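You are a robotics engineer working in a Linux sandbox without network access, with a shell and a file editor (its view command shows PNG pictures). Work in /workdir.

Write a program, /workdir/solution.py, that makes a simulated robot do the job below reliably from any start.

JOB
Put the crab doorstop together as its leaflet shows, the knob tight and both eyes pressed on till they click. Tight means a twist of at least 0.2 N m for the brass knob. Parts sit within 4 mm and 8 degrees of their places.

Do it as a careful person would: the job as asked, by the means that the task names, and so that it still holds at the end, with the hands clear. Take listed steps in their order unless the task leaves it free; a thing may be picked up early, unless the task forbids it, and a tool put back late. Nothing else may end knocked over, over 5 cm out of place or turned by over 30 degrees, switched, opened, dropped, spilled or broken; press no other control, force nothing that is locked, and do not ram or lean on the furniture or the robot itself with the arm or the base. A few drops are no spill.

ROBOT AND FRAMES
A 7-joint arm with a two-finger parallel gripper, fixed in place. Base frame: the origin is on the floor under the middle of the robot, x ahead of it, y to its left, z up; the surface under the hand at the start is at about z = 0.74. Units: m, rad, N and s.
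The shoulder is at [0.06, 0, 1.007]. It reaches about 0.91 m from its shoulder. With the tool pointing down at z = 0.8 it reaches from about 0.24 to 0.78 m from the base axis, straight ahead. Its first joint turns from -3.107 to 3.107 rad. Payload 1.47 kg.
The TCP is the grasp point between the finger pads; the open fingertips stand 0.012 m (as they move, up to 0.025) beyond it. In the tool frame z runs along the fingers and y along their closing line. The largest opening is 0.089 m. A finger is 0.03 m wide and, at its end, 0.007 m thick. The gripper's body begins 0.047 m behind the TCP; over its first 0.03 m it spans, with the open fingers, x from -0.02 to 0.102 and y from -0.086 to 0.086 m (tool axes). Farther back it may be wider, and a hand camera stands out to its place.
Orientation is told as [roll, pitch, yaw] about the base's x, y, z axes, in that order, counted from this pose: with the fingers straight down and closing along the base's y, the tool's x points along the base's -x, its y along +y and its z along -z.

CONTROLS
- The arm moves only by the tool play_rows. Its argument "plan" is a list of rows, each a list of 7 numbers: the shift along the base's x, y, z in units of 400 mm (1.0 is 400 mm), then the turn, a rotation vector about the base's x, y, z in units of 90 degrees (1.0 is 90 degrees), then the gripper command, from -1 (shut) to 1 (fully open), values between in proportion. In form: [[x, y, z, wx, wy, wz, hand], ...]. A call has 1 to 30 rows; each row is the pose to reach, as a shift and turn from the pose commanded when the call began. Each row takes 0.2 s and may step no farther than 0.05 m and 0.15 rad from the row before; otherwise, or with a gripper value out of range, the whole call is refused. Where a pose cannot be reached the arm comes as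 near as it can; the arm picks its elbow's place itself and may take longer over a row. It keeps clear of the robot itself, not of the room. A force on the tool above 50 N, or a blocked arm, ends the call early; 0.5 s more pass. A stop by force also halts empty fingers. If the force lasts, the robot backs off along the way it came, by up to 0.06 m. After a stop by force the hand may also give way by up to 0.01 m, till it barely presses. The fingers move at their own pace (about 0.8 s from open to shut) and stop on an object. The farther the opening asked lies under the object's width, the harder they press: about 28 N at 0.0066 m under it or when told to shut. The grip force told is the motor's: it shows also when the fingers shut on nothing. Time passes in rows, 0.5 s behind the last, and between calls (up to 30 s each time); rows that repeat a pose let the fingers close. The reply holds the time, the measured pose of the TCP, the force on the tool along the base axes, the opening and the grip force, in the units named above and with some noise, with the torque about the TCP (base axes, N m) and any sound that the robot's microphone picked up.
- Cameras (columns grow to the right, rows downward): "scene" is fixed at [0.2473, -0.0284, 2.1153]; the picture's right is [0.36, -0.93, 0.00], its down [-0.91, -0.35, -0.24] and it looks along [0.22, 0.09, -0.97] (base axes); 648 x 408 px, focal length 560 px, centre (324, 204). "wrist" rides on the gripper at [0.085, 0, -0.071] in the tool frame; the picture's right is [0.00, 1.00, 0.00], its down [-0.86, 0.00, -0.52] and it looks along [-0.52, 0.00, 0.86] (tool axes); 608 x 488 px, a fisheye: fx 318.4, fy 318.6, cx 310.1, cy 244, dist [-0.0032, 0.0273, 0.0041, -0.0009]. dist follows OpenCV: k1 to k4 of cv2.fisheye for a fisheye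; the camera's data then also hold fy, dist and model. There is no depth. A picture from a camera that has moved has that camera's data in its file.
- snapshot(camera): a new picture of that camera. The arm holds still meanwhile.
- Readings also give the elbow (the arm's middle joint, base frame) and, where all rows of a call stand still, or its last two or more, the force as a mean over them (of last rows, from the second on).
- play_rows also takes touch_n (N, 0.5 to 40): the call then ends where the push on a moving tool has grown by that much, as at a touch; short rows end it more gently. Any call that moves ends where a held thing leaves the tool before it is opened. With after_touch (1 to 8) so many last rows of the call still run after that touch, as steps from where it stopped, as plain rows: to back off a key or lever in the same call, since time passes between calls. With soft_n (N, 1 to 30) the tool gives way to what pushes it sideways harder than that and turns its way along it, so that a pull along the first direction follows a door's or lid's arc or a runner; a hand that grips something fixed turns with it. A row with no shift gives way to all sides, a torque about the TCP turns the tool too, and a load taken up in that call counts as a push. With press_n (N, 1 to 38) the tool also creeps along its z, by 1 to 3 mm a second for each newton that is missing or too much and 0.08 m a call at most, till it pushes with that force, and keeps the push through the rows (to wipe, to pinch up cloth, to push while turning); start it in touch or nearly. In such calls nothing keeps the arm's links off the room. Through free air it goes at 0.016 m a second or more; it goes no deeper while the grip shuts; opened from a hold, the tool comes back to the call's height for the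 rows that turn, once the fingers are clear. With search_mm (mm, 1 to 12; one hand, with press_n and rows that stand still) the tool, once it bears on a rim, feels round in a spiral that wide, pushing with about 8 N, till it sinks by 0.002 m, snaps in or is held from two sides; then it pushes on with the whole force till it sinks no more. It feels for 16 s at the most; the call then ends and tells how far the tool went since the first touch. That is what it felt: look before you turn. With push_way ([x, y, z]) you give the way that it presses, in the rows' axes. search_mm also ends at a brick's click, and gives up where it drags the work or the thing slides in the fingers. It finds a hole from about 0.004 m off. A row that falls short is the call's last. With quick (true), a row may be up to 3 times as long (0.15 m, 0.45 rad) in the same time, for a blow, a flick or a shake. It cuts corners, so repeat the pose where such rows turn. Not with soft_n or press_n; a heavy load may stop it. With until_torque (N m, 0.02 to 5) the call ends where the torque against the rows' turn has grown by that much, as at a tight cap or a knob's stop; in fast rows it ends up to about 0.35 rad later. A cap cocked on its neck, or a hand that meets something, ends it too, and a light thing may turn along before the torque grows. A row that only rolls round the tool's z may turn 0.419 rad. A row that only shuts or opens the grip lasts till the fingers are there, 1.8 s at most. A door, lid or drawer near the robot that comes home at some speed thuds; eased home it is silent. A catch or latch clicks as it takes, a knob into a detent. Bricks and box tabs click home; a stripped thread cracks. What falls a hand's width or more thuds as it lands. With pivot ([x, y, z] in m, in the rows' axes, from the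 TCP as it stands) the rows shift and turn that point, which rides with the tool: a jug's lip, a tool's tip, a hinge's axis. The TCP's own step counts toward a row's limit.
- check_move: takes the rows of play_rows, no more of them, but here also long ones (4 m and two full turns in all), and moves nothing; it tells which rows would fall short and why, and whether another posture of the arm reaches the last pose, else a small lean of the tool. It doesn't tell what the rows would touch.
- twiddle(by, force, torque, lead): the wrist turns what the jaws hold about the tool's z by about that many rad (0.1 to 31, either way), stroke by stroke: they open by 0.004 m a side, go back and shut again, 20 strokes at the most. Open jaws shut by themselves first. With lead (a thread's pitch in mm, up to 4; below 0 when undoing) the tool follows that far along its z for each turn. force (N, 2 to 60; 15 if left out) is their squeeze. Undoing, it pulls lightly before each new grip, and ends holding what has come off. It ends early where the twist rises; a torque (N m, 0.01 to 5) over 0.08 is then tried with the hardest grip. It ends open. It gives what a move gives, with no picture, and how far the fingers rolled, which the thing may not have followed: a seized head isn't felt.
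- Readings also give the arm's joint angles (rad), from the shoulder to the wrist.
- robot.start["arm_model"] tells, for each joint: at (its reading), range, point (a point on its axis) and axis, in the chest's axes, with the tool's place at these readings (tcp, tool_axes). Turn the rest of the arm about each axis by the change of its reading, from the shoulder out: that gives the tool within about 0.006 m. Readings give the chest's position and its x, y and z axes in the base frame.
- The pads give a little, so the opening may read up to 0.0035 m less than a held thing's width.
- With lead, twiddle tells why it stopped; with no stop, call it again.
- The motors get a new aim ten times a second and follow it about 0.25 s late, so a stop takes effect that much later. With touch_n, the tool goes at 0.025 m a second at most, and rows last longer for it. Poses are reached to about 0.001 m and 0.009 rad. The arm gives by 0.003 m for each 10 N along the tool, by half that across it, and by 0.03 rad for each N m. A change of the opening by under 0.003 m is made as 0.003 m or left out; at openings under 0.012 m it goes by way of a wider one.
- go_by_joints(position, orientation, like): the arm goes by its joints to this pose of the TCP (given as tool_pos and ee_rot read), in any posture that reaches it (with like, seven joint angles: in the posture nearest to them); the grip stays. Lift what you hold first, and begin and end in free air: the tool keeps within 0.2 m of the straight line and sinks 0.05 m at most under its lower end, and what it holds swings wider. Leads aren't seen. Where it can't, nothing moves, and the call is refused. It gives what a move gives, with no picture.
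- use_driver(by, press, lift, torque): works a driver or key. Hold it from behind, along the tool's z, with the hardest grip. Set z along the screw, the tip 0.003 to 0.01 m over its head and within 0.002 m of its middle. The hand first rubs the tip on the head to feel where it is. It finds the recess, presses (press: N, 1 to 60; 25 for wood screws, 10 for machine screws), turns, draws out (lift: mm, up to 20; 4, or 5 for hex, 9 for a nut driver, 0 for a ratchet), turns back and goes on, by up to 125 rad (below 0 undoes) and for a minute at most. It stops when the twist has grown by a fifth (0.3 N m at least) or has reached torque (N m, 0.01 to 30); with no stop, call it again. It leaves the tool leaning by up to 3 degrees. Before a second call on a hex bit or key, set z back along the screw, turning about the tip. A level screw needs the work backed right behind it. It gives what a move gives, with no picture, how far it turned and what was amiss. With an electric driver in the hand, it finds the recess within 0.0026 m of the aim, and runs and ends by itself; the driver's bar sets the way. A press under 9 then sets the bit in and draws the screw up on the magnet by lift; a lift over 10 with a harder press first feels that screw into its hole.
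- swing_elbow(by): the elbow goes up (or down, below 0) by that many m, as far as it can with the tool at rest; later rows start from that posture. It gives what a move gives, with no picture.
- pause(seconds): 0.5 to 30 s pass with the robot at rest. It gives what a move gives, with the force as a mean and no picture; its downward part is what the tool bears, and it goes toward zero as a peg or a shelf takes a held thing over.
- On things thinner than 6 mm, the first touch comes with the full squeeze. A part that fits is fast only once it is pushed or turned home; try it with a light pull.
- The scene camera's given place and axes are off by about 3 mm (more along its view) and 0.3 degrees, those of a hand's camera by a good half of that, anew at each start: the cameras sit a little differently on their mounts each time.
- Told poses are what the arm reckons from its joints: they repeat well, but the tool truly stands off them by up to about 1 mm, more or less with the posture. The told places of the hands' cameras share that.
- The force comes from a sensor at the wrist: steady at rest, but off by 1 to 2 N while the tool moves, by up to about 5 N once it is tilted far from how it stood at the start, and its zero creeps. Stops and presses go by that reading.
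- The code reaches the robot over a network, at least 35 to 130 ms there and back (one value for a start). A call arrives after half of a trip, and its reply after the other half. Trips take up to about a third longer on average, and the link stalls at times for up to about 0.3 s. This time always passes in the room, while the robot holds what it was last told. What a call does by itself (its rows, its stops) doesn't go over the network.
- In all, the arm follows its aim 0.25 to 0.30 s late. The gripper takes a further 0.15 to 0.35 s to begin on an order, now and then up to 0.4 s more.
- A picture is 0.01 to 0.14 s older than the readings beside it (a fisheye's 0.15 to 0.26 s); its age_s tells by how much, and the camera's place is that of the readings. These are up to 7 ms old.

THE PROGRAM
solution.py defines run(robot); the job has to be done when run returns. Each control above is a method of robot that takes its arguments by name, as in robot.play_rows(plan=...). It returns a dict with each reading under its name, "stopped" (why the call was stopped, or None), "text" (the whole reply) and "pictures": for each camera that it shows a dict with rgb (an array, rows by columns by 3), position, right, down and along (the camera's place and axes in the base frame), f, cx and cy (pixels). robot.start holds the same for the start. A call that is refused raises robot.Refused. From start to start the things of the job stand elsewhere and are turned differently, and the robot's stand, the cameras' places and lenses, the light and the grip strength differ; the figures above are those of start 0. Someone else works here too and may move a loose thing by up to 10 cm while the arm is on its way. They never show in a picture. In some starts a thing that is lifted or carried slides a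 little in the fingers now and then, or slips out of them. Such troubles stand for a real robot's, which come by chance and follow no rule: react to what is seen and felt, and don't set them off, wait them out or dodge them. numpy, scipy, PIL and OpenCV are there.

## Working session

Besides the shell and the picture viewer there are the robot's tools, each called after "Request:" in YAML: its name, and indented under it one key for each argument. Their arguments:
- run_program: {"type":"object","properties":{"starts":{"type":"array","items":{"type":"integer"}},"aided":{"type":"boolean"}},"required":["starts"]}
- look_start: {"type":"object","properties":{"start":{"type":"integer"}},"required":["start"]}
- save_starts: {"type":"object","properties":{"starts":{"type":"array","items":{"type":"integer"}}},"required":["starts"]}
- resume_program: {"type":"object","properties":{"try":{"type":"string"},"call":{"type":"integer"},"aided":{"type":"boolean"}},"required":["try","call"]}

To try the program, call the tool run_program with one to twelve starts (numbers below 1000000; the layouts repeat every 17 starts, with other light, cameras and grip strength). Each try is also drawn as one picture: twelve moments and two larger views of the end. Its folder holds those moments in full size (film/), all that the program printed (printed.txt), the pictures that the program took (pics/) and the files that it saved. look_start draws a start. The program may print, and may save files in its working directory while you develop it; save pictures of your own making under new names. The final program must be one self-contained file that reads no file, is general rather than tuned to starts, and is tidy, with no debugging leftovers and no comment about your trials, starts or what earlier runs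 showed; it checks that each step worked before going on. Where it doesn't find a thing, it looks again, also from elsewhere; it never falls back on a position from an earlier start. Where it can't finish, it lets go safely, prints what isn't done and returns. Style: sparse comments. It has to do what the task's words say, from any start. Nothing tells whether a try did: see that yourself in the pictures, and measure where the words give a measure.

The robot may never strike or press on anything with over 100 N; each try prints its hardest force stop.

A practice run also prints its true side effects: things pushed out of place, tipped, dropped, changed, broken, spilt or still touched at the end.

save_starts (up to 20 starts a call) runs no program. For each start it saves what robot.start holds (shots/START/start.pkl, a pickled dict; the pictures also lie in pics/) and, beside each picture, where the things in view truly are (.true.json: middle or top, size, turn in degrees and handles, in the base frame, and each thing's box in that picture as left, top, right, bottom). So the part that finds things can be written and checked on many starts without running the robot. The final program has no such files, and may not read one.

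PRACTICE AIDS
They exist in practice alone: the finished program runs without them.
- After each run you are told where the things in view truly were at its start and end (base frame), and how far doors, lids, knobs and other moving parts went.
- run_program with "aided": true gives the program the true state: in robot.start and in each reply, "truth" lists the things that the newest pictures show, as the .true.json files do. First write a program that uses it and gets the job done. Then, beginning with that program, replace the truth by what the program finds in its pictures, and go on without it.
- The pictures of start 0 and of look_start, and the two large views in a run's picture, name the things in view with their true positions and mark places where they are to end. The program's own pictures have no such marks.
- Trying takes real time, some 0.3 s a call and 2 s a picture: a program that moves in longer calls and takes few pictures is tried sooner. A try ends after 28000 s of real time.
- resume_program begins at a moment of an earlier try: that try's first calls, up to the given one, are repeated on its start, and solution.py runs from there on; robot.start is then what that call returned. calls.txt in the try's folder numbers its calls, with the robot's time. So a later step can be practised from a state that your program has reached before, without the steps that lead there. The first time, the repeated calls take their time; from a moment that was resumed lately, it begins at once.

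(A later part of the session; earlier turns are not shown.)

```bash
cd /workdir; cat src/b_see.py
```

```text
# ---------------------------------------------------------------- seeing

# log(red / green) and log(blue / green), less those of the table's wood
COLOURS = {'wood': (0.03, -0.05), 'belly': (-0.145, 0.17), 'paper': (-0.22, 0.36), 'shell': (-0.32, -0.15),
           'knob': (0.07, -0.75), 'leg': (-0.62, 0.75), 'paddle': (0.42, -0.55), 'pincer': (0.8, 0.17),
           'teal': (-0.8, 0.2), 'eye': (9, 9)}
LABEL = {name: k for k, name in enumerate(COLOURS)}
GRIPPER_ROW = 432


def log_colour(rgb):
    level = np.log(cv2.GaussianBlur(rgb.astype(np.float32), (0, 0), 0.8) + 6)
    return np.dstack([level[..., 0] - level[..., 1], level[..., 2] - level[..., 1], level[..., 1]])


class View:
    """One picture of the wrist camera."""

    def __init__(self, picture, gap, wood, mount_error):
        self.rgb = picture['rgb']
        self.told = np.eye(4)
        axes = np.array([picture['right'], picture['down'], picture['along']], float).T
        self.told[:3, :3] = Rotation.from_matrix(axes).as_matrix()
        self.told[:3, 3] = np.array(picture['position']) * 1000 - (0, 0, TABLE)
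        self.frame = self.told @ mount_error
        self.tool = self.told @ inv(CAMERA_MOUNT)
        self.fingers = hand(self.tool, gap)[0]
        self.focal = np.array([picture['f'], picture['fy']])
        self.centre = np.array([picture['cx'], picture['cy']])
        self.bend = np.r_[picture['dist'][::-1], 1]
        self.size = np.array(self.rgb.shape[1::-1])
        colour = log_colour(self.rgb)
        chroma = colour[..., :2] - wood
        self.labels = np.argmin([((chroma - c) ** 2).sum(-1) for c in np.float32(list(COLOURS.values()))], 0)
        woody = colour[..., 2][self.labels == LABEL['wood']]
        level = np.percentile(woody if woody.size > 2000 else colour[..., 2], 70)
        dark = level - colour[..., 2]
        grey = np.isin(self.labels, (LABEL['belly'], LABEL['paper']))
        self.labels[(grey & (dark > 0.6)) | ((self.labels == LABEL['wood']) & (dark > 0.8))] = LABEL['eye']
        self.image = cv2.GaussianBlur(self.rgb.astype(np.float32), (0, 0), 0.6) * np.float32(110 / np.exp(level))

    @property
    def eye(self):
        return self.frame[:3, 3]

    def project(self, points):
        local = (points - self.eye) @ self.frame[:3, :3]
        side = np.hypot(local[..., 0], local[..., 1]) + 1e-9
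        angle = np.arctan2(side, local[..., 2])
        return local[..., :2] * (angle * np.polyval(self.bend, angle ** 2) / side)[..., None] * self.focal + self.centre

    def unproject(self, pixels, height):
        flat = (np.asarray(pixels, float) - self.centre) / self.focal
        angle = radius = norm(flat, axis=-1, keepdims=True) + 1e-9
        for _ in range(8):
            angle = radius / np.polyval(self.bend, angle ** 2)
        ray = np.concatenate([flat * np.sin(angle) / radius, np.cos(angle)], -1) @ self.frame[:3, :3].T
        return self.eye + ray * (height - self.eye[2]) / np.minimum(ray[..., 2:], -1e-3)

    def within(self, pixels, border=4):
        return ((pixels > border).all(-1) & (pixels[..., 0] < self.size[0] - 1 - border)
                & (pixels[..., 1] < GRIPPER_ROW) & (norm(pixels - self.centre, axis=-1) < 340))

    def lookup(self, layer, pixels):
        index = np.clip(pixels.round().astype(int), 0, self.size - 1)
        return layer[index[..., 1], index[..., 0]]

    def silhouette(self, things, origin=(0, 0), size=None):
        mask = np.zeros((self.size if size is None else size)[::-1], np.uint8)
        for thing in things:
            for corners in [thing.shape.cloud] if thing.kind == 'leaflet' else thing.shape.corners:
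                pixels = np.int32((self.project(moved(thing.pose, corners)) - origin) * 8)
                cv2.fillConvexPoly(mask, cv2.convexHull(pixels), 1, shift=3)
        return mask

    def hidden(self, points, things, margin):
        hidden = np.zeros(len(points), bool)
        rays = points - self.eye
        length = norm(rays, axis=1)
        for thing in things:
            to_middle = thing.middle - self.eye
            along = np.clip(rays @ to_middle / length ** 2, 0, 1)
            near = ~hidden & (norm(rays * along[:, None] - to_middle, axis=1) < thing.shape.radius + 2)
            if near.any():
                back = inv(thing.pose)
                hidden[near] = thing.shape.hides(moved(back, points[near]), moved(back, self.eye), margin)
        return hidden

    def edges(self, thing, others):
        """The ends of the thing's edges that show here, in its own frame."""
        shape = thing.shape
        sight = moved(inv(thing.pose), self.eye) - shape.ends.mean(1)
        facing = (shape.faces @ (sight / norm(sight, axis=1)[:, None])[..., None])[..., 0]
        ends = shape.ends[np.where(shape.smooth, facing.prod(1) < 0,
                                   (facing.max(1) > 0.05) & (abs(facing).min(1) > 0.06))]
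        pixels = self.project(moved(thing.pose, ends))
        ends = ends[self.within(pixels).all(1) & (norm(pixels[:, 0] - pixels[:, 1], axis=1) > 1.5)]
        probes = moved(thing.pose, np.array([[0.8, 0.2], [0.2, 0.8]]) @ ends).reshape(-1, 3)
        hidden = self.hidden(probes, [thing], -0.2) | self.hidden(probes, [self.fingers, *others], 0.6)
        return ends[~hidden.reshape(-1, 2).any(1)]

    def across(self, ends):
        """Unit normals and lengths of edges, in the picture."""
        pixels = self.project(ends)
        way = pixels[:, 1] - pixels[:, 0]
        length = norm(way, axis=1) + 1e-9
        return way[:, ::-1] * (-1, 1) / length[:, None], length

    def measure(self, ends, reach):
        """Where the picture has each edge, within reach pixels: point, normal, weight, offset."""
        normal, length = self.across(ends)
        t = np.linspace(0.15, 0.85, 5)
        pixels = self.project(np.c_[1 - t, t] @ ends)
        steps = np.arange(-reach - 1, reach + 1.01, 0.25)
        grid = np.float32(pixels[:, :, None] + normal[:, None, None] * steps[:, None]).reshape(-1, len(steps), 2)
        profile = cv2.remap(self.image, grid, None, cv2.INTER_CUBIC, borderMode=cv2.BORDER_REPLICATE)
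        profile = profile.reshape(len(ends), len(t), -1, 3).mean(1)
        slope, steps = norm(profile[:, 4:] - profile[:, :-4], axis=2), steps[3:-3]
        before, here, after = slope[:, :-2], slope[:, 1:-1], slope[:, 2:]
        merit = ((here > before) & (here >= after)) * here * np.exp(-0.5 * (steps / (0.8 * reach)) ** 2)
        best = np.arange(len(ends)), merit.argmax(1)
        a, b, c = before[best], here[best], after[best]
        found = merit[best] > 2
        offset = steps[best[1]] + found * 0.125 * (a - c) / np.minimum(a - 2 * b + c, -1e-6)
        weight = found * np.sqrt(np.minimum(length, 12) / 12) * b / (b + 8)
        return pixels[:, 2] + normal * offset[:, None], normal, weight, np.where(found & (b > 3), offset, 99)

    def structure(self):
        dx, dy = (cv2.Sobel(self.image, cv2.CV_32F, k, 1 - k) / 8 for k in (1, 0))
        return cv2.GaussianBlur(np.dstack([(dx * dx).sum(2), (dx * dy).sum(2), (dy * dy).sum(2)]), (0, 0), 1.3)

    def shows(self, thing, others):
        """The share of the thing's edges that are there, and of its outline that has its colour."""
        ends = self.edges(thing, others)
        if len(ends) < 6:
            return 0.0, 0.0
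        edges = np.mean(abs(self.measure(moved(thing.pose, ends), 2)[3]) < 1.1)
        inside = np.argwhere(cv2.erode(self.silhouette([thing])[:GRIPPER_ROW], np.ones((3, 3))))[:, ::-1]
        inside = inside[::len(inside) // 300 + 1]
        inside = inside[~self.hidden(self.unproject(inside, thing.middle[2]), [self.fingers, *others], 1)]
        colour = np.mean(self.lookup(self.labels, inside) == LABEL.get(thing.kind, 0)) if len(inside) else 0.0
        return float(edges), float(colour)


def fit(views, thing, others, place, spread, reaches, guess=None):
    """Least squares on edges. place(x) gives the thing's pose in each view; spread is x's prior."""
    x = np.zeros(len(spread)) if guess is None else guess
    for reach in reaches:
        seen = []
        for k, (view, frame) in enumerate(zip(views, place(x))):
            ends = view.edges(thing.at(frame), others)
            if len(ends):
                seen.append((k, ends.mean(1), *view.measure(moved(frame, ends), reach)[:3]))
        if not seen:
            break

        def errors(y):
            frames = place(y)
            return np.concatenate([((views[k].project(moved(frames[k], points)) - pixels) * normal).sum(1) * weight
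                                   for k, points, pixels, normal, weight in seen]) / 0.25

        error = errors(x)
        slope = np.array([(errors(x + step) - error) / 0.01 for step in np.eye(len(x)) * 0.01]).T
        change = np.zeros(len(x))
        for _ in range(8):
            trust = 1 / (1 + ((error + slope @ change) / max(1, reach / 2)) ** 2)
            change = -np.linalg.solve((slope.T * trust) @ slope + np.diag(spread ** -2.0),
                                      (slope.T * trust) @ error + x / spread ** 2)
        x = x + change
    return x


def search(view, thing, others, about, spread):
    """The offset, in the frame about, that brings the thing's edges best onto the picture's."""
    ends = moved(thing.pose, view.edges(thing, others))
    best = np.zeros((1, 6))
    if len(ends) < 6:
        return best[0]
    ends = ends[::len(ends) // 120 + 1]
    nx, ny = view.across(ends)[0].T
    points = moved(inv(about), ends.mean(1))
    draws = np.random.default_rng(0).normal(size=(1500, 6))
    for scale in (1, 0.3, 0.1):
        offsets = np.vstack([best, np.resize(best, draws.shape) + draws * spread * scale])
        frames = about @ poses(offsets)
        pixels = view.project(points @ frames[:, :3, :3].transpose(0, 2, 1) + frames[:, None, :3, 3])
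        xx, xy, yy = np.moveaxis(view.lookup(view.structure, pixels), -1, 0)
        across = np.maximum(xx * nx ** 2 + 2 * xy * nx * ny + yy * ny ** 2, 0)
        strength = np.maximum(np.sqrt(across) - np.sqrt(np.maximum(xx + yy - across, 0)), 0)
        merit = (strength / (strength + 4)).mean(1) - 0.004 * ((offsets / spread) ** 2).sum(1)
        best = offsets[np.argsort(-merit)[:10]]
    return best[0]


def locate(view, thing, others, spread, about=None):
    """The thing, at the pose near its present one that matches the picture."""
    spread = np.array(spread, float)
    if about is None:
        about = pose(*thing.middle, rz=heading(thing.pose))
    local = inv(about) @ thing.pose

    def place(x):
        return [about @ pose(*x) @ local]

    guess = search(view, thing, others, about, spread)
    return thing.at(place(fit([view], thing, others, place, spread, (4, 2.5, 1.5, 1.5), guess))[0])


def match(view, mask, thing, pixel, reach):
    """Slides the thing's silhouette over a mask, about a pixel: the best score and its pose."""
    frame = pose(*(view.unproject(pixel, thing.middle[2]) - thing.middle)) @ thing.pose
    thing = thing.at(frame)
    outline = view.project(moved(frame, np.vstack(thing.shape.corners)))
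    origin = np.floor(outline.min(0)).astype(int) - 6
    size = np.ceil(outline.max(0)).astype(int) + 7 - origin
    inner = view.silhouette([thing], origin, size)
    border = cv2.dilate(inner, np.ones((9, 9))) - cv2.dilate(inner, np.ones((3, 3)))
    template = np.float32(inner / inner.sum() - 0.7 * border / border.sum())
    shift = np.float32([[1, 0, reach - origin[0]], [0, 1, reach - origin[1]]])
    scores = cv2.matchTemplate(cv2.warpAffine(mask, shift, tuple(size + 2 * reach)), template, cv2.TM_CCORR)
    _, score, _, corner = cv2.minMaxLoc(scores)
    pixel = pixel + np.array(corner) - reach
    return score, pixel, pose(*(view.unproject(pixel, thing.middle[2]) - thing.middle)) @ frame


def spot(view, kind, rests, others):
    """Every thing of this kind in a picture from above, in one of these resting poses, with its score."""
    covered = cv2.dilate(view.silhouette([view.fingers]), np.ones((13, 13)))
    covered |= view.silhouette([t for t in others if t.kind in (kind, 'leaflet') or kind == 'eye'])
    mask = np.float32((view.labels == LABEL[kind]) & (covered == 0))
    mask[GRIPPER_ROW:] = 0
    shape = shape_of(kind)
    round_ = kind in ('knob', 'eye')
    guesses = [Thing(kind, pose(rz=yaw) @ rest) for rest in rests
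               for yaw in ([0] if round_ and tilt(rest) % 180 < 1 else range(0, 360, 10))]
    left = cv2.morphologyEx(np.uint8(mask), cv2.MORPH_OPEN, np.ones((4, 4)))
    found = []
    for _ in range(25):
        count, blobs, stats, centres = cv2.connectedComponentsWithStats(left)
        if count < 2:
            break
        k = 1 + stats[1:, cv2.CC_STAT_AREA].argmax()
        blob, pixel = blobs == k, centres[k]
        left[blob] = 0
        where = view.unproject(pixel, 15)
        radius = shape.radius * view.focal[0] / norm(where - view.eye)
        if not on_bench(where) or not 0.06 < blob.sum() / radius ** 2 < 4:
            continue
        for reach in (0.5, 0.15):
            tried = sorted((match(view, mask, guess, pixel, int(reach * radius) + 2) for guess in guesses),
                           key=lambda result: -result[0])
            pixel = tried[0][1]
        rivals = []
        for score, _, frame in tried:
            if score > max(0.45, tried[0][0] - 0.2) and all(apart(frame, r)[1] > 60 for _, r in rivals):
                rivals.append((score, frame))
        ranked = []
        for score, frame in rivals[:3]:
            thing = locate(view, Thing(kind, frame), others, (2.5, 2.5, 0.01, 0.01, 0.01, 4))
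            edges, colour = view.shows(thing, others)
            ranked.append((min(edges, colour + 0.2) + 0.3 * score, thing))
        merit, thing = max(ranked, key=lambda result: result[0], default=(0, None))
        if merit > 0.82:
            found.append((merit, thing))
            taken = cv2.dilate(view.silhouette([thing]), np.ones((5, 5))) > 0
            mask[taken] = 0
            left[taken] = 0
            if (blob & taken).any():
                left[blob & ~taken] = 1
    return found


def on_bench(point):
    return 250 < point[0] < 950 and -400 < point[1] < 560


def find_leaflet(views):
    """The leaflet's stand, from the line where paper meets wood."""
    points = []
    for view in views:
        paper = cv2.morphologyEx(np.uint8(view.labels == LABEL['paper']), cv2.MORPH_OPEN, np.ones((5, 5)))
        rim = cv2.dilate(paper, np.ones((3, 3))) > paper
        rim &= cv2.dilate(np.uint8(view.labels == LABEL['wood']), np.ones((7, 7))) > 0
        pixels = np.argwhere(rim)[:, ::-1]
        points.append(view.unproject(pixels[view.within(pixels)], 0))
    points = np.vstack(points)
    points = points[(abs(points[:, 0] - 800) < 300) & (abs(points[:, 1]) < 450)]
    best = np.zeros((0, 3)), None
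    for yaw in np.arange(-40, 40, 0.5):
        local = moved(pose(rz=-yaw), points)
        counts, stops = np.histogram(local[:, 0], np.arange(300, 1300, 1.5))
        line = local[abs(local[:, 0] - stops[np.convolve(counts, np.ones(3), 'same').argmax()] - 0.75) < 2.5]
        if len(line) > len(best[0]):
            best = line, yaw
    line, yaw = best
    if len(line) < 150:
        return None
    return Thing('leaflet', pose(rz=yaw) @ pose(np.median(line[:, 0]), np.percentile(line[:, 1], (2, 98)).mean()))


def find_boards(limbs, views, others):
    """The peg boards under these limbs. Where end pins are empty, the board's own edges decide."""
    boards = []
    limbs = [limb for limb in limbs if tilt(limb.pose) < 5 and abs(limb.pose[2, 3] - RAIL) < 2]
    while limbs:
        hubs = moved(inv(limbs[0].pose), [limb.pose[:3, 3] for limb in limbs])
        row = (abs(hubs[:, 0]) < 6 + 0.15 * abs(hubs[:, 1])) & (abs(hubs[:, 1]) < 4.4 * PIN_PITCH)
        group = [limb for limb, inside in zip(limbs, row) if inside]
        limbs = [limb for limb, inside in zip(limbs, row) if not inside]
        pins = (hubs[row, 1] / PIN_PITCH).round()
        hubs = np.array([limb.pose[:3, 3] for limb in group])
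        way = np.mean([limb.pose[:3, 0] for limb in group], 0) + 0.3 * np.cross((pins - pins.mean()) @ hubs, (0, 0, 1)) / 35
        frame = pose(*hubs.mean(0)[:2], rz=math.atan2(way[1], way[0]) / DEG)
        options = [Thing('board', frame @ pose(y=(middle - pins.mean()) * PIN_PITCH))
                   for middle in np.arange(pins.max() - 2, pins.min() + 3)]
        view = min(views, key=lambda v: norm(v.eye - frame[:3, 3]))
        boards += sorted(options, key=lambda board: -view.shows(board, others)[0])[:1]
    return boards


def calibrate(views, belly):
    """The error of the camera's mounting, and the belly's pose, from views all round the belly."""
    def place(x):
        frame = belly.pose @ pose(x[6], x[7], rz=x[8])
        return [view.frame @ inv(view.told @ pose(*x[:6])) @ pose(*slack) @ frame
                for view, slack in zip(views, x[9:].reshape(-1, 3))]

    spread = np.r_[2, 2, 3, 0.3, 0.3, 0.3, 5, 5, 3, np.full(3 * len(views), 0.3)]
    x = fit(views, belly, [], place, spread, (10, 7, 4, 3, 2, 1.5, 1.5))
    return pose(*x[:6]), belly.pose @ pose(x[6], x[7], rz=x[8])
```

```bash
cd /workdir; cat src/d_job.py; cat dev/dev.py dev/res.py dev/build.py dev/lib.py
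```

```text
# ---------------------------------------------------------------- grips

STEPS = LIMB_SEATS + [('shell', SHELL_SEAT), ('knob', KNOB_SEAT)] + [('eye', seat) for seat in EYE_SEATS]
ORDER = ['leg', 'paddle', 'pincer', 'shell', 'knob', 'eye']
NAMES = {'leg': 'walking leg', 'paddle': 'swimming paddle', 'pincer': 'pincer', 'shell': 'carapace',
         'knob': 'brass knob', 'eye': 'eye'}
ROUND = ('knob', 'eye')
# How far above its seat a part first meets its peg, stud or pin.
ENTRY = {'leg': 13, 'paddle': 13, 'pincer': 13, 'shell': 40, 'knob': 15, 'eye': 9}
IN_HAND = [(1, 0.5, 0.5, 0.2, 0.2, 0.4), (5, 0.5, 5, 0.4, 8, 0.4)]


class Grip:
    """The hand round a point of a part, the lowest fingertip corner at a given height."""

    def __init__(self, point, floor, width, room, yaw, lean):
        self.width, self.opening, self.lean = width, width + room, lean
        depth, sin, cos = point[2] - floor, abs(math.sin(lean * DEG)), math.cos(lean * DEG)
        inset = min(15, depth / (2 * sin + 1e-9))
        back = (depth - inset * sin) / cos
        self.pose = (pose(*point, rz=yaw) @ FINGERS_DOWN @ pose(ry=lean)
                     @ pose(np.sign(lean) * (15 - inset), 0, back - fingertip(width)))


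def grips(kind):
    """Ways to take an upright part, in its own frame, the best first."""
    if kind in LIMBS:
        return [Grip((34, 0, 12), 1, LIMBS[kind][0], 9, 0, lean) for lean in (0, -4, -7, -10, 8, 16)]
    if kind == 'belly':
        return [Grip((0, 0, 62), 50, 8, 14, yaw, 0) for yaw in (270, 180, 0)]
    if kind == 'shell':
        return [Grip((0, 0, 21), 12.5, width, 12, yaw, lean) for lean in (0, 7, 14, 21, 28)
                for yaw, width in ((0, 38), (180, 38), (270, 52), (90, 52))]
    point, floor, width, room = ((0, 0, 14), 3, 31, 12) if kind == 'knob' else ((0, 0, 17), 3, 15.5, 9)
    return [Grip(point, floor, width, room, 180 + yaw, lean) for lean in (0, 7, 14, 21, 28, 35)
            for yaw in sorted(range(-150, 151, 30), key=abs)]


def lookout(x, y, z=335.0):
    """The tool pose that puts the camera here, looking straight down."""
    return pose(x, y, z, rz=-90) @ pose(rx=180) @ inv(CAMERA_MOUNT)


LOOKOUTS = [lookout(586, y) for y in (-200, 40, 280)]
MORE_LOOKOUTS = [lookout(*place) for place in ((680, -230, 290), (480, -120, 300), (480, 130, 300),
                                               (560, 380, 300), (680, 240, 290), (690, 0, 300))]


# ---------------------------------------------------------------- the job

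class Job:
    def __init__(self, robot):
        self.arm = Arm(robot)
        self.wood = None
        self.mount_error = np.eye(4)
        self.belly = self.leaflet = self.held = self.in_hand = self.hold = None
        self.belly_home = None
        self.parts, self.boards, self.overview = [], [], []

    def things(self, *without):
        every = [self.belly, self.leaflet, *self.boards, *self.parts]
        return [t for t in every if t and t is not self.held and t not in without]

    def loose(self):
        return [part for part in self.parts if part.seat is None]

    def fitted(self):
        return [part for part in self.parts if part.seat is not None]

    def open_steps(self):
        return [(kind, seat) for kind, seat in STEPS if not any(part.seat is seat for part in self.parts)]

    # ------------------------------------------------------------ looking

    def look(self, tool=None):
        if tool is not None:
            self.travel(tool)
        self.arm.rest(0.8)
        picture = self.arm.robot.snapshot(camera='wrist')['pictures']['wrist']
        if self.wood is None:
            self.wood = np.median(log_colour(picture['rgb'])[60:290, 150:460, :2], (0, 1))
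        return View(picture, self.arm.gap, self.wood, self.mount_error)

    def begin(self):
        self.arm.unfold()
        views = []
        for tool in LOOKOUTS + MORE_LOOKOUTS:
            views.append(self.look(tool))
            if len(views) >= len(LOOKOUTS):
                self.leaflet = find_leaflet(views)
                bellies = [hit for view in views for hit in spot(view, 'belly', [pose()], self.things())]
                if bellies:
                    break
        else:
            raise Trouble('the belly is nowhere to be seen')
        self.belly = max(bellies, key=lambda hit: hit[0])[1]
        x, y = self.belly.pose[:2, 3]
        close = [self.look(pose(x, y, 112, rz=yaw) @ pose(40) @ FINGERS_DOWN) for yaw in (70, 180, 290)]
        self.mount_error, self.belly.pose = calibrate(views + close, self.belly)
        self.belly_home = self.belly.pose
        for view in views:
            view.frame = view.told @ self.mount_error
        self.find_parts(views)

    def survey(self):
        self.arm.grip(FULL_OPENING)
        views = [self.look(tool) for tool in LOOKOUTS]
        self.leaflet = find_leaflet(views) or self.leaflet
        self.track_belly(min(views, key=lambda view: norm(view.eye - self.belly.middle)))
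        self.find_parts(views)

    def find_parts(self, views):
        self.parts = self.fitted()
        spare = list(MORE_LOOKOUTS)
        fresh = views
        while True:
            for kind in ORDER:
                self.find_kind(kind, fresh)
            if len(self.parts) == len(STEPS) or not spare:
                break
            fresh = [self.look(spare.pop(0))]
            views = views + fresh
        self.overview = [(view, (view.labels == LABEL['wood']) | (cv2.dilate(view.silhouette(
            [self.belly, *self.parts]), np.ones((9, 9))) > 0)) for view in views]
        boards = find_boards([p for p in self.loose() if p.kind in LIMBS], views, self.parts)
        self.boards = boards + [old for old in self.boards if clearance([old], boards) > 0][:2 - len(boards)]

    def find_kind(self, kind, views):
        missing = sum(k == kind for k, _ in STEPS) - sum(part.kind == kind for part in self.parts)
        if not missing:
            return
        rests = [pose(z=RAIL if kind in LIMBS else 0)]
        hits = [(merit - norm(thing.middle - view.eye) / 2000, thing)
                for view in views for merit, thing in spot(view, kind, rests, self.things(*self.boards))]
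        for _, thing in sorted(hits, key=lambda hit: -hit[0]):
            twin = any(norm(thing.middle - part.middle) < 10 for part in self.parts)
            if missing and not twin and clearance([thing], self.things(*self.boards)) > -3:
                self.parts.append(thing)
                missing -= 1

    def put_belly(self, frame):
        for part in self.fitted():
            part.pose = frame @ inv(self.belly.pose) @ part.pose
        self.belly.pose = frame

    def track_belly(self, view):
        others = self.things(self.belly) + ([self.held] if self.held else [])
        belly = locate(view, self.belly.at(levelled(self.belly.pose)), others, (1.5, 1.5, 0.4, 0.01, 0.01, 1))
        edges, colour = view.shows(belly, others)
        if edges < 0.55 or colour < 0.5:
            raise Trouble('the belly is not where it was')
        self.put_belly(belly.pose)

    def track_held(self, view):
        """Measures how the part sits in the fingers."""
        part = self.held
        part.pose = view.tool @ self.in_hand
        for spread in IN_HAND:
            found = locate(view, part, [], spread, view.tool @ pose(z=10))
            edges, colour = view.shows(found, [])
            if edges > 0.6 and colour > 0.5:
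                part.pose, self.in_hand = found.pose, inv(view.tool) @ found.pose
                return
        raise Trouble(f'the {NAMES[part.kind]} cannot be made out in the fingers')

    # ------------------------------------------------------------ handling

    def moving(self, tool):
        """The hand and its load with the tool at this pose."""
        if self.held:
            return hand(tool, self.hold.width) + [self.held.at(tool @ self.in_hand)]
        return hand(tool, self.arm.opening)

    def travel(self, tool):
        """Up, across and down."""
        start = self.arm.aim
        for height in (125, 150, 180, 220, 260):
            top = [raised(end, max(0, height - end[2, 3])) for end in (start, tool)]
            across = between(*top)
            if all(clearance(self.moving(row), self.things(), 8) >= 8 for row in across):
                break
        up = between(start, top[0], 30) if top[0][2, 3] > start[2, 3] else []
        down = between(top[1], tool, 30) if top[1][2, 3] > tool[2, 3] else []
        self.arm.follow([drawn_in(row) for row in up + across + down])

    def fits(self, part, frame, grip):
        """Whether the hand gets at the part, standing at this pose, with this grip."""
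        tool = frame @ grip.pose
        if not in_reach(tool):
            return False
        others = self.things(part)
        fingers, body = hand(tool, grip.opening)
        return clearance([fingers], others, 0.5) >= 0.5 and clearance([body], others, 5) >= 5

    def pick(self, part, grip):
        self.arm.opening = grip.opening
        clear = 55 if part.kind in LIMBS else 42
        view = self.look(raised(part.pose @ grip.pose, clear))
        others = self.things(part)
        found = locate(view, part, others, (2.5, 2.5, 0.3, 0.1, 0.1, 0.01 if part.kind in ROUND else 2))
        edges, colour = view.shows(found, others)
        if edges < 0.55 or colour < 0.5:
            raise Trouble(f'the {NAMES.get(part.kind, part.kind)} is not where it was')
        part.pose = found.pose
        tool = part.pose @ grip.pose
        self.arm.steer(raised(tool, clear - 6))
        if self.arm.feel(tool, 6, 5):
            self.arm.move(raised(self.arm.aim, clear))
            raise Trouble('the fingers met something')
        self.arm.grip(0)
        if abs(self.arm.gap - grip.width) > 2.5:
            self.arm.grip(grip.opening)
            self.arm.move(raised(self.arm.aim, clear))
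            raise Trouble('the fingers did not get the part')
        self.held, self.hold = part, grip
        self.in_hand = inv(self.arm.tool) @ part.pose
        self.in_hand[1, 3] = inv(grip.pose)[1, 3]

    def let_go(self, rise=40):
        self.held.pose = self.arm.tool @ self.in_hand
        self.arm.grip(self.hold.opening)
        self.held = None
        self.arm.move(raised(self.arm.aim, rise), 15)

    def shift(self, part, frame, grip):
        """Moves a part to another place on the table, just above the top where the way is free."""
        self.pick(part, grip)
        tool = frame @ inv(self.in_hand)
        low = between(raised(self.arm.aim, 2), raised(tool, 2), 10)
        if all(clearance(self.moving(row), self.things(), 2) >= 2 for row in low):
            self.arm.follow([raised(self.arm.aim, 2)] + low)
        else:
            self.track_held(self.look(raised(tool, 25)))
            tool = frame @ inv(self.in_hand)
            self.arm.move(raised(tool, 4), 12)
        self.arm.feel(raised(tool, -1), 4, 1)
        self.let_go()

    # ------------------------------------------------------------ making room

    def footprint(self, frame):
        """Per open limb seat, with the belly at this pose: the limb there and the hand that brings it."""
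        return [(kind, [Thing(kind, frame @ seat), *hand(frame @ seat @ grips(kind)[0].pose, 23)])
                for kind, seat in self.open_steps() if kind in LIMBS]

    def room(self, frame, thing):
        """The gap between a thing and what is still to be built on the belly at this pose."""
        stage = ORDER.index(thing.kind) if thing.kind in LIMBS else len(ORDER)
        built = [t for kind, group in self.footprint(frame) if ORDER.index(kind) <= stage for t in group]
        return clearance(built + [self.belly.at(frame)], [thing], 10)

    def best_belly_place(self):
        fixed = [t for t in self.things(self.belly, *self.fitted()) if t.kind not in ('shell', *ROUND)]
        movable = [t for t in self.loose() if t not in fixed]
        shifts = sorted(itertools.product(range(-45, 46, 5), repeat=2), key=norm)
        best = math.inf, None
        for shift in shifts:
            frame = pose(*shift) @ self.belly.pose
            cost = any(shift) * 0.7 + norm(shift) / 40
            if cost < best[0] and (not any(shift) or apart(frame, self.belly_home)[0] < 43):
                cost += sum(2 * max(0, 5 - self.room(frame, t)) for t in fixed)
                if cost < best[0]:
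                    cost += sum(self.room(frame, t) < 5 for t in movable)
                    best = min(best, (cost, frame), key=lambda option: option[0])
        return best[1]

    def bare(self, thing):
        """Whether the last survey showed bare table under a thing and round it."""
        spots = np.vstack([thing.cloud[::5] * (1, 1, 0) + step for step in ring(18, 18, 0, 6)])
        good = np.zeros(len(spots), bool)
        for view, accounted in self.overview:
            pixels = view.project(spots)
            good |= view.within(pixels) & view.lookup(accounted, pixels)
        return good.all()

    def clear_away(self, part, belly, useful=lambda frame: True):
        """Moves a part to the nearest free place."""
        others = self.things(part)
        steps = sorted(itertools.product(range(-300, 301, 12), repeat=2), key=norm)[1:]
        ways = [grip for grip in grips(part.kind) if self.fits(part, part.pose, grip)]
        for step in steps:
            there = part.at(pose(*step) @ part.pose)
            if (380 < there.middle[0] and clearance([there], others, 12) >= 12 and self.room(belly, there) >= 10
                    and useful(there.pose) and self.bare(there)):
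                for grip in ways:
                    if self.fits(part, there.pose, grip):
                        return self.shift(part, there.pose, grip)
        raise Trouble(f'there is no free place for the {NAMES[part.kind]}')

    def make_room(self):
        frame = self.belly.pose if self.fitted() else self.best_belly_place()
        for part in self.loose():
            if part.kind not in LIMBS and self.room(frame, part) < 5:
                self.clear_away(part, frame, lambda there: self.grip_for(part, there, None))
        if apart(frame, self.belly.pose)[0] > 1:
            grip = next(g for g in grips('belly') if self.fits(self.belly, self.belly.pose, g))
            self.pick(self.belly, grip)
            self.arm.move(pose(*(frame - self.belly.pose)[:2, 3]) @ self.arm.aim, 4)
            self.let_go()

    # ------------------------------------------------------------ assembling

    def goal(self, kind, seat, grip):
        """Where a part has to go; a round one turned so that the camera is behind it."""
        frame = self.belly.pose @ seat
        if kind in ROUND:
            frame = frame @ pose(rz=-90 - heading(grip.pose @ FINGERS_DOWN))
        return frame

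    def grip_for(self, part, frame, seat):
        """A grip that takes the part from this pose and brings it to its seat."""
        for grip in grips(part.kind):
            if part.kind == 'knob' and grip.lean:
                break
            if self.fits(part, frame, grip) and (seat is None or self.fits(part, self.goal(part.kind, seat, grip), grip)):
                return grip
        return None

    def take(self, kind, seat):
        goal = (self.belly.pose @ seat)[:3, 3]
        parts = sorted((p for p in self.loose() if p.kind == kind), key=lambda p: norm(p.middle - goal))
        if not parts:
            raise Trouble(f'no {NAMES[kind]} is to be seen')
        for part in parts:
            grip = self.grip_for(part, part.pose, seat)
            if grip:
                return self.pick(part, grip)
        part = parts[0]
        self.clear_away(part, self.belly.pose, lambda there: self.grip_for(part, there, seat))
        self.take(kind, seat)

    def lower(self, seat):
        """Lowers the held part onto its seat; tells how far above the seat it came to rest."""
        kind = self.held.kind
        view = self.look(raised(self.goal(kind, seat, self.hold), ENTRY[kind] + 16) @ inv(self.in_hand))
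        self.track_held(view)
        if kind in LIMBS:
            self.track_belly(view)
        goal = self.goal(kind, seat, self.hold)
        if kind in ROUND:
            goal = goal @ pose(rz=heading(inv(goal) @ self.held.pose))
        tool = goal @ inv(self.in_hand)
        self.arm.steer(raised(tool, ENTRY[kind] + 3))
        self.arm.feel(raised(tool, -1.5), 5)
        return (self.arm.tool @ self.in_hand)[2, 3] - goal[2, 3]

    def confirm(self, part, seat):
        view = self.look()
        others = self.things(part)
        part.pose = locate(view, part, others, (1, 1, 1, 1.5, 1.5, 0.01 if part.kind in ROUND else 2)).pose
        edges, colour = view.shows(part, others)
        error = inv(self.belly.pose @ seat) @ part.pose
        if edges < 0.55 or norm(error[:3, 3]) > 2.5 or tilt(error) > 5 or (part.kind not in ROUND and abs(heading(error)) > 6):
            raise Trouble(f'the {NAMES[part.kind]} is not seated')
        part.seat = seat

    def mount(self, kind, seat):
        self.make_room()
        self.take(kind, seat)
        part = self.held
        for _ in range(3):
            if self.lower(seat) < (2 if kind not in ROUND else ENTRY[kind] - 1.5):
                break
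            self.arm.move(raised(self.arm.aim, 16), 8)
        else:
            raise Trouble(f'the {NAMES[kind]} does not go on')
        self.let_go()
        self.confirm(part, seat)

    def assemble(self):
        self.begin()
        for kind, seat in STEPS[:11]:
            self.mount(kind, seat)


def run(robot):
    job = Job(robot)
    job.assemble()
# dev logging: trace.txt, views.pkl
import pickle, time, traceback, os
np.set_printoptions(precision=2, suppress=True, linewidth=220)
_T = open('trace.txt', 'w') if not globals().get('OFFLINE') else None
_S = {'n': 0, 'job': None, 'depth': 0, 'clock': 0, 'calls': 0}
def say(*a):
    if _T: print(f"[{_S['calls']:3d} {_S['clock']:5.0f}]" + ' ' * _S['depth'], *a, file=_T, flush=True)
    else: print(*a)
def six(T): return np.r_[T[:3, 3], Rotation.from_matrix(T[:3, :3]).as_rotvec() / DEG]
def short(a):
    if isinstance(a, Thing): return f'{a.kind}{six(a.pose).round(1).tolist()}'.replace(' ', '')
    if isinstance(a, np.ndarray) and a.shape == (4, 4): return str(six(a).round(1).tolist()).replace(' ', '')
    if isinstance(a, Grip): return f'grip(w{a.width},lean{a.lean},yaw{heading(a.pose @ FINGERS_DOWN):.0f})'
    if isinstance(a, (str, int, bool)): return str(a)
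    if isinstance(a, float): return f'{a:.2f}'
    return ''
def traced(cls, name):
    f = getattr(cls, name)
    def g(self, *a, **k):
        say(name, *map(short, a)); _S['depth'] += 1
        try:
            r = f(self, *a, **k)
            if r is not None and short(r): say('->', short(r))
            return r
        except Trouble as e:
            if not hasattr(e, 'said'): e.said = 1; say('TROUBLE', e)
            raise
        finally: _S['depth'] -= 1
    setattr(cls, name, g)
for _n in TRACED if 'TRACED' in globals() else 'survey mount pick shift clear_away lower confirm best_belly_place tighten press_eye stand_up recover set_down slide_belly'.split():
    if hasattr(Job, _n): traced(Job, _n)
_look, _locate, _find_parts, _cal = Job.look, locate, Job.find_parts, calibrate
def _pack(t): return (t.kind, t.pose.copy(), t.seat) if t else None
def look(self, tool=None):
    v = _look(self, tool); v.n = _S['n']; _S['n'] += 1
    if _T:
        with open('views.pkl', 'ab') as f:
            pickle.dump(dict(pic=_S['pic'], gap=self.arm.gap, wood=self.wood, err=self.mount_error, things=[_pack(t) for t in self.things()],
                             held=_pack(self.held), in_hand=self.in_hand, truth=_S.get('truth'), call=_S['calls']), f)
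    return v
Job.look = look
def locate(view, thing, others, spread, about=None, **k):
    r = _locate(view, thing, others, spread, about, **k)
    import sys
    if sys._getframe(1).f_code.co_name != 'spot':
        ab = pose(*thing.pose[:3, 3], rz=heading(thing.pose)) if about is None else about
        say(f"v{getattr(view, 'n', '')} {sys._getframe(1).f_code.co_name} {short(r)} d", six(inv(ab) @ r.pose @ inv(thing.pose) @ ab), 'shows', np.array(view.shows(r, others)), len(view.edges(r, others)))
    return r
def calibrate(views, belly):
    e, b = _cal(views, belly); say('mount error', six(e), 'belly', six(b)); return e, b
def find_parts(self, views):
    _find_parts(self, views); say('found', ' '.join(short(t) for t in self.things() if t.seat is None))
Job.find_parts = find_parts
class _Robot:
    def __init__(s, r): s._r = r; s.start = r.start; s.Refused = r.Refused
    def __getattr__(s, n):
        f = getattr(s._r, n)
        def g(**k):
            r = f(**k); _S['calls'] += 1; _S['clock'] = r.get('clock', _S['clock'])
            if n == 'snapshot': _S['pic'] = r['pictures'][k['camera']]; _S['truth'] = r.get('truth')
            extra = [l for l in r['text'].split('\n') if not l.startswith(('clock', 'tool_pos', 'ee_rot', 'ft_', 'finger_gap', 'grasp_force', 'joint', 'elbow', 'chest', 'mean force', 'taken'))]
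            opts = {a: b for a, b in k.items() if a not in ('plan', 'seconds', 'camera')}
            if extra or opts:
                say(n, opts, 'z %.1f' % (r['tool_pos'][2] * 1e3 - TABLE), 'F', np.array(r['ft_force']), 'Tz', r['ft_torque'][2], 'gap', r['finger_gap'], ' | '.join(extra).replace('the force on the tool changed by as much as was asked', 'touch').split('; the commanded pose')[0][:420])
            j = r.get('joint angles') or r.get('joint_angles')
            if j is not None and abs(j[6]) > 3.05: say('J7', j)
            return r
        return g
_run = run
def run(robot):
    t = time.process_time()
    try: _run(_Robot(robot))
    except Exception:
        say(traceback.format_exc()); print(traceback.format_exc()[-600:])
    say('cpu', round(time.process_time() - t))
def restore(robot, run_, k=-1):
    import glob
    f = open(glob.glob(f'/workdir/runs/{run_}*')[0] + '/views.pkl', 'rb'); V = []
    try:
        while True: V.append(pickle.load(f))
    except EOFError: pass
    d = V[k]
    if 'finger_gap' not in robot.start: robot.start = robot.pause(seconds=0.5)
    j = Job(robot); j.wood, j.mount_error = d['wood'], d['err']; j.arm.opening = j.arm.gap
    for kind, T, seat in d['things']:
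        t = Thing(kind, T)
        if kind == 'belly': j.belly = t; j.belly_home = T
        elif kind == 'leaflet': j.leaflet = t
        elif kind == 'board': j.boards.append(t)
        else:
            j.parts.append(t)
            for kk, s in STEPS:
                if kk == kind and norm((j.belly.pose @ s - T)[:3, 3]) < 4: t.seat = s
    j.overview = [(v, (v.labels == 0) | (cv2.dilate(v.silhouette([Thing(a, b) for a, b, c in V[6]['things'] if a != 'leaflet']), np.ones((9, 9))) > 0))
                  for v in [View(x['pic'], x['gap'], j.wood, j.mount_error) for x in V[:3]]]
    return j
def tr(r, name):
    return [(t['centre'], t['yaw'], t['tilt']) for t in r.get('truth', []) if t['name'] == name]
import sys
s=''.join(open('/workdir/src/'+f).read() for f in ('a_geo.py','b_see.py','c_arm.py','d_job.py'))
for extra in sys.argv[1:]: s+='\n\n'+open(f'/workdir/dev/{extra}.py').read()
open('/workdir/solution.py','w').write(s); compile(s,'solution.py','exec'); print(len(s.split('\n')),'lines')
import pickle,sys,time
exec(''.join(open('/workdir/src/'+f).read() for f in ('a_geo.py','b_see.py','c_arm.py','d_job.py')),globals())
from mont import mont
np.set_printoptions(precision=2,suppress=True,linewidth=200)
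def gam(im,g=0.75): return np.ascontiguousarray((255*(im[...,::-1]/255.)**g).astype(np.uint8))
def oldviews(run,tags,gap=89,err=np.eye(4)):
    L=pickle.load(open(f'/workdir/runs/{run}/log.pkl','rb'))
    wood=np.median(log_colour(L[0][2]['pictures']['wrist']['rgb'])[60:290,150:460,:2].reshape(-1,2),0)
    return [View(r['pictures']['wrist'],gap,wood,err) for t,c,r in L if t in tags],[r.get('truth') for t,c,r in L if t in tags]
def draw(view,things,others=(),scale=2,crop=False):
    im=cv2.resize(gam(view.rgb),None,fx=scale,fy=scale,interpolation=cv2.INTER_CUBIC); A=[]
    for t in things:
        e=view.edges(t,[o for o in list(others)+list(things) if o is not t])
        if not len(e): continue
        e=moved(t.pose,e); off=view.measure(e,2)[3]; uv=view.project(np.array([[.8,.2],[.5,.5],[.2,.8]])@e); A.append(uv.reshape(-1,2))
        for qs,o in zip((uv+.5)*scale-.5,off):
            for q in qs: cv2.circle(im,tuple(int(x) for x in q.round()),1 if scale>2 else 0,(0,255,0) if abs(o)<1.1 else (255,0,255),-1)
    if crop and A:
        A=np.vstack(A); a=np.maximum(A.min(0)-12,0)*scale; b=(A.max(0)+12)*scale; im=im[int(a[1]):int(b[1]),int(a[0]):int(b[0])]
    return im
PAL=np.uint8([(60,110,160),(170,230,230),(255,255,255),(0,140,0),(0,220,255),(255,60,0),(0,120,255),(0,0,220),(160,160,0),(0,0,0)])
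TN={'walking leg':'leg','swimming paddle':'paddle','pincer':'pincer','carapace':'shell','brass knob':'knob','crab eye':'eye','crab belly':'belly'}
OFFLINE=True
exec(open('/workdir/dev/dev.py').read(),globals())
def views(run):
    import glob
    f=open(glob.glob(f'/workdir/runs/{run}*')[0]+'/views.pkl','rb'); out=[]
    while True:
        try: d=pickle.load(f)
        except EOFError: return out
        out.append(d)
def unp(t):
    if t is None: return None
    x=Thing(t[0],t[1]); x.seat=t[2]; return x
def get(d):
    v=View(d['pic'],d['gap'],d['wood'],d['err']); h=unp(d['held'])
    if h: h.pose=v.tool@d['in_hand']
    return v,[unp(t) for t in d['things']],h
```

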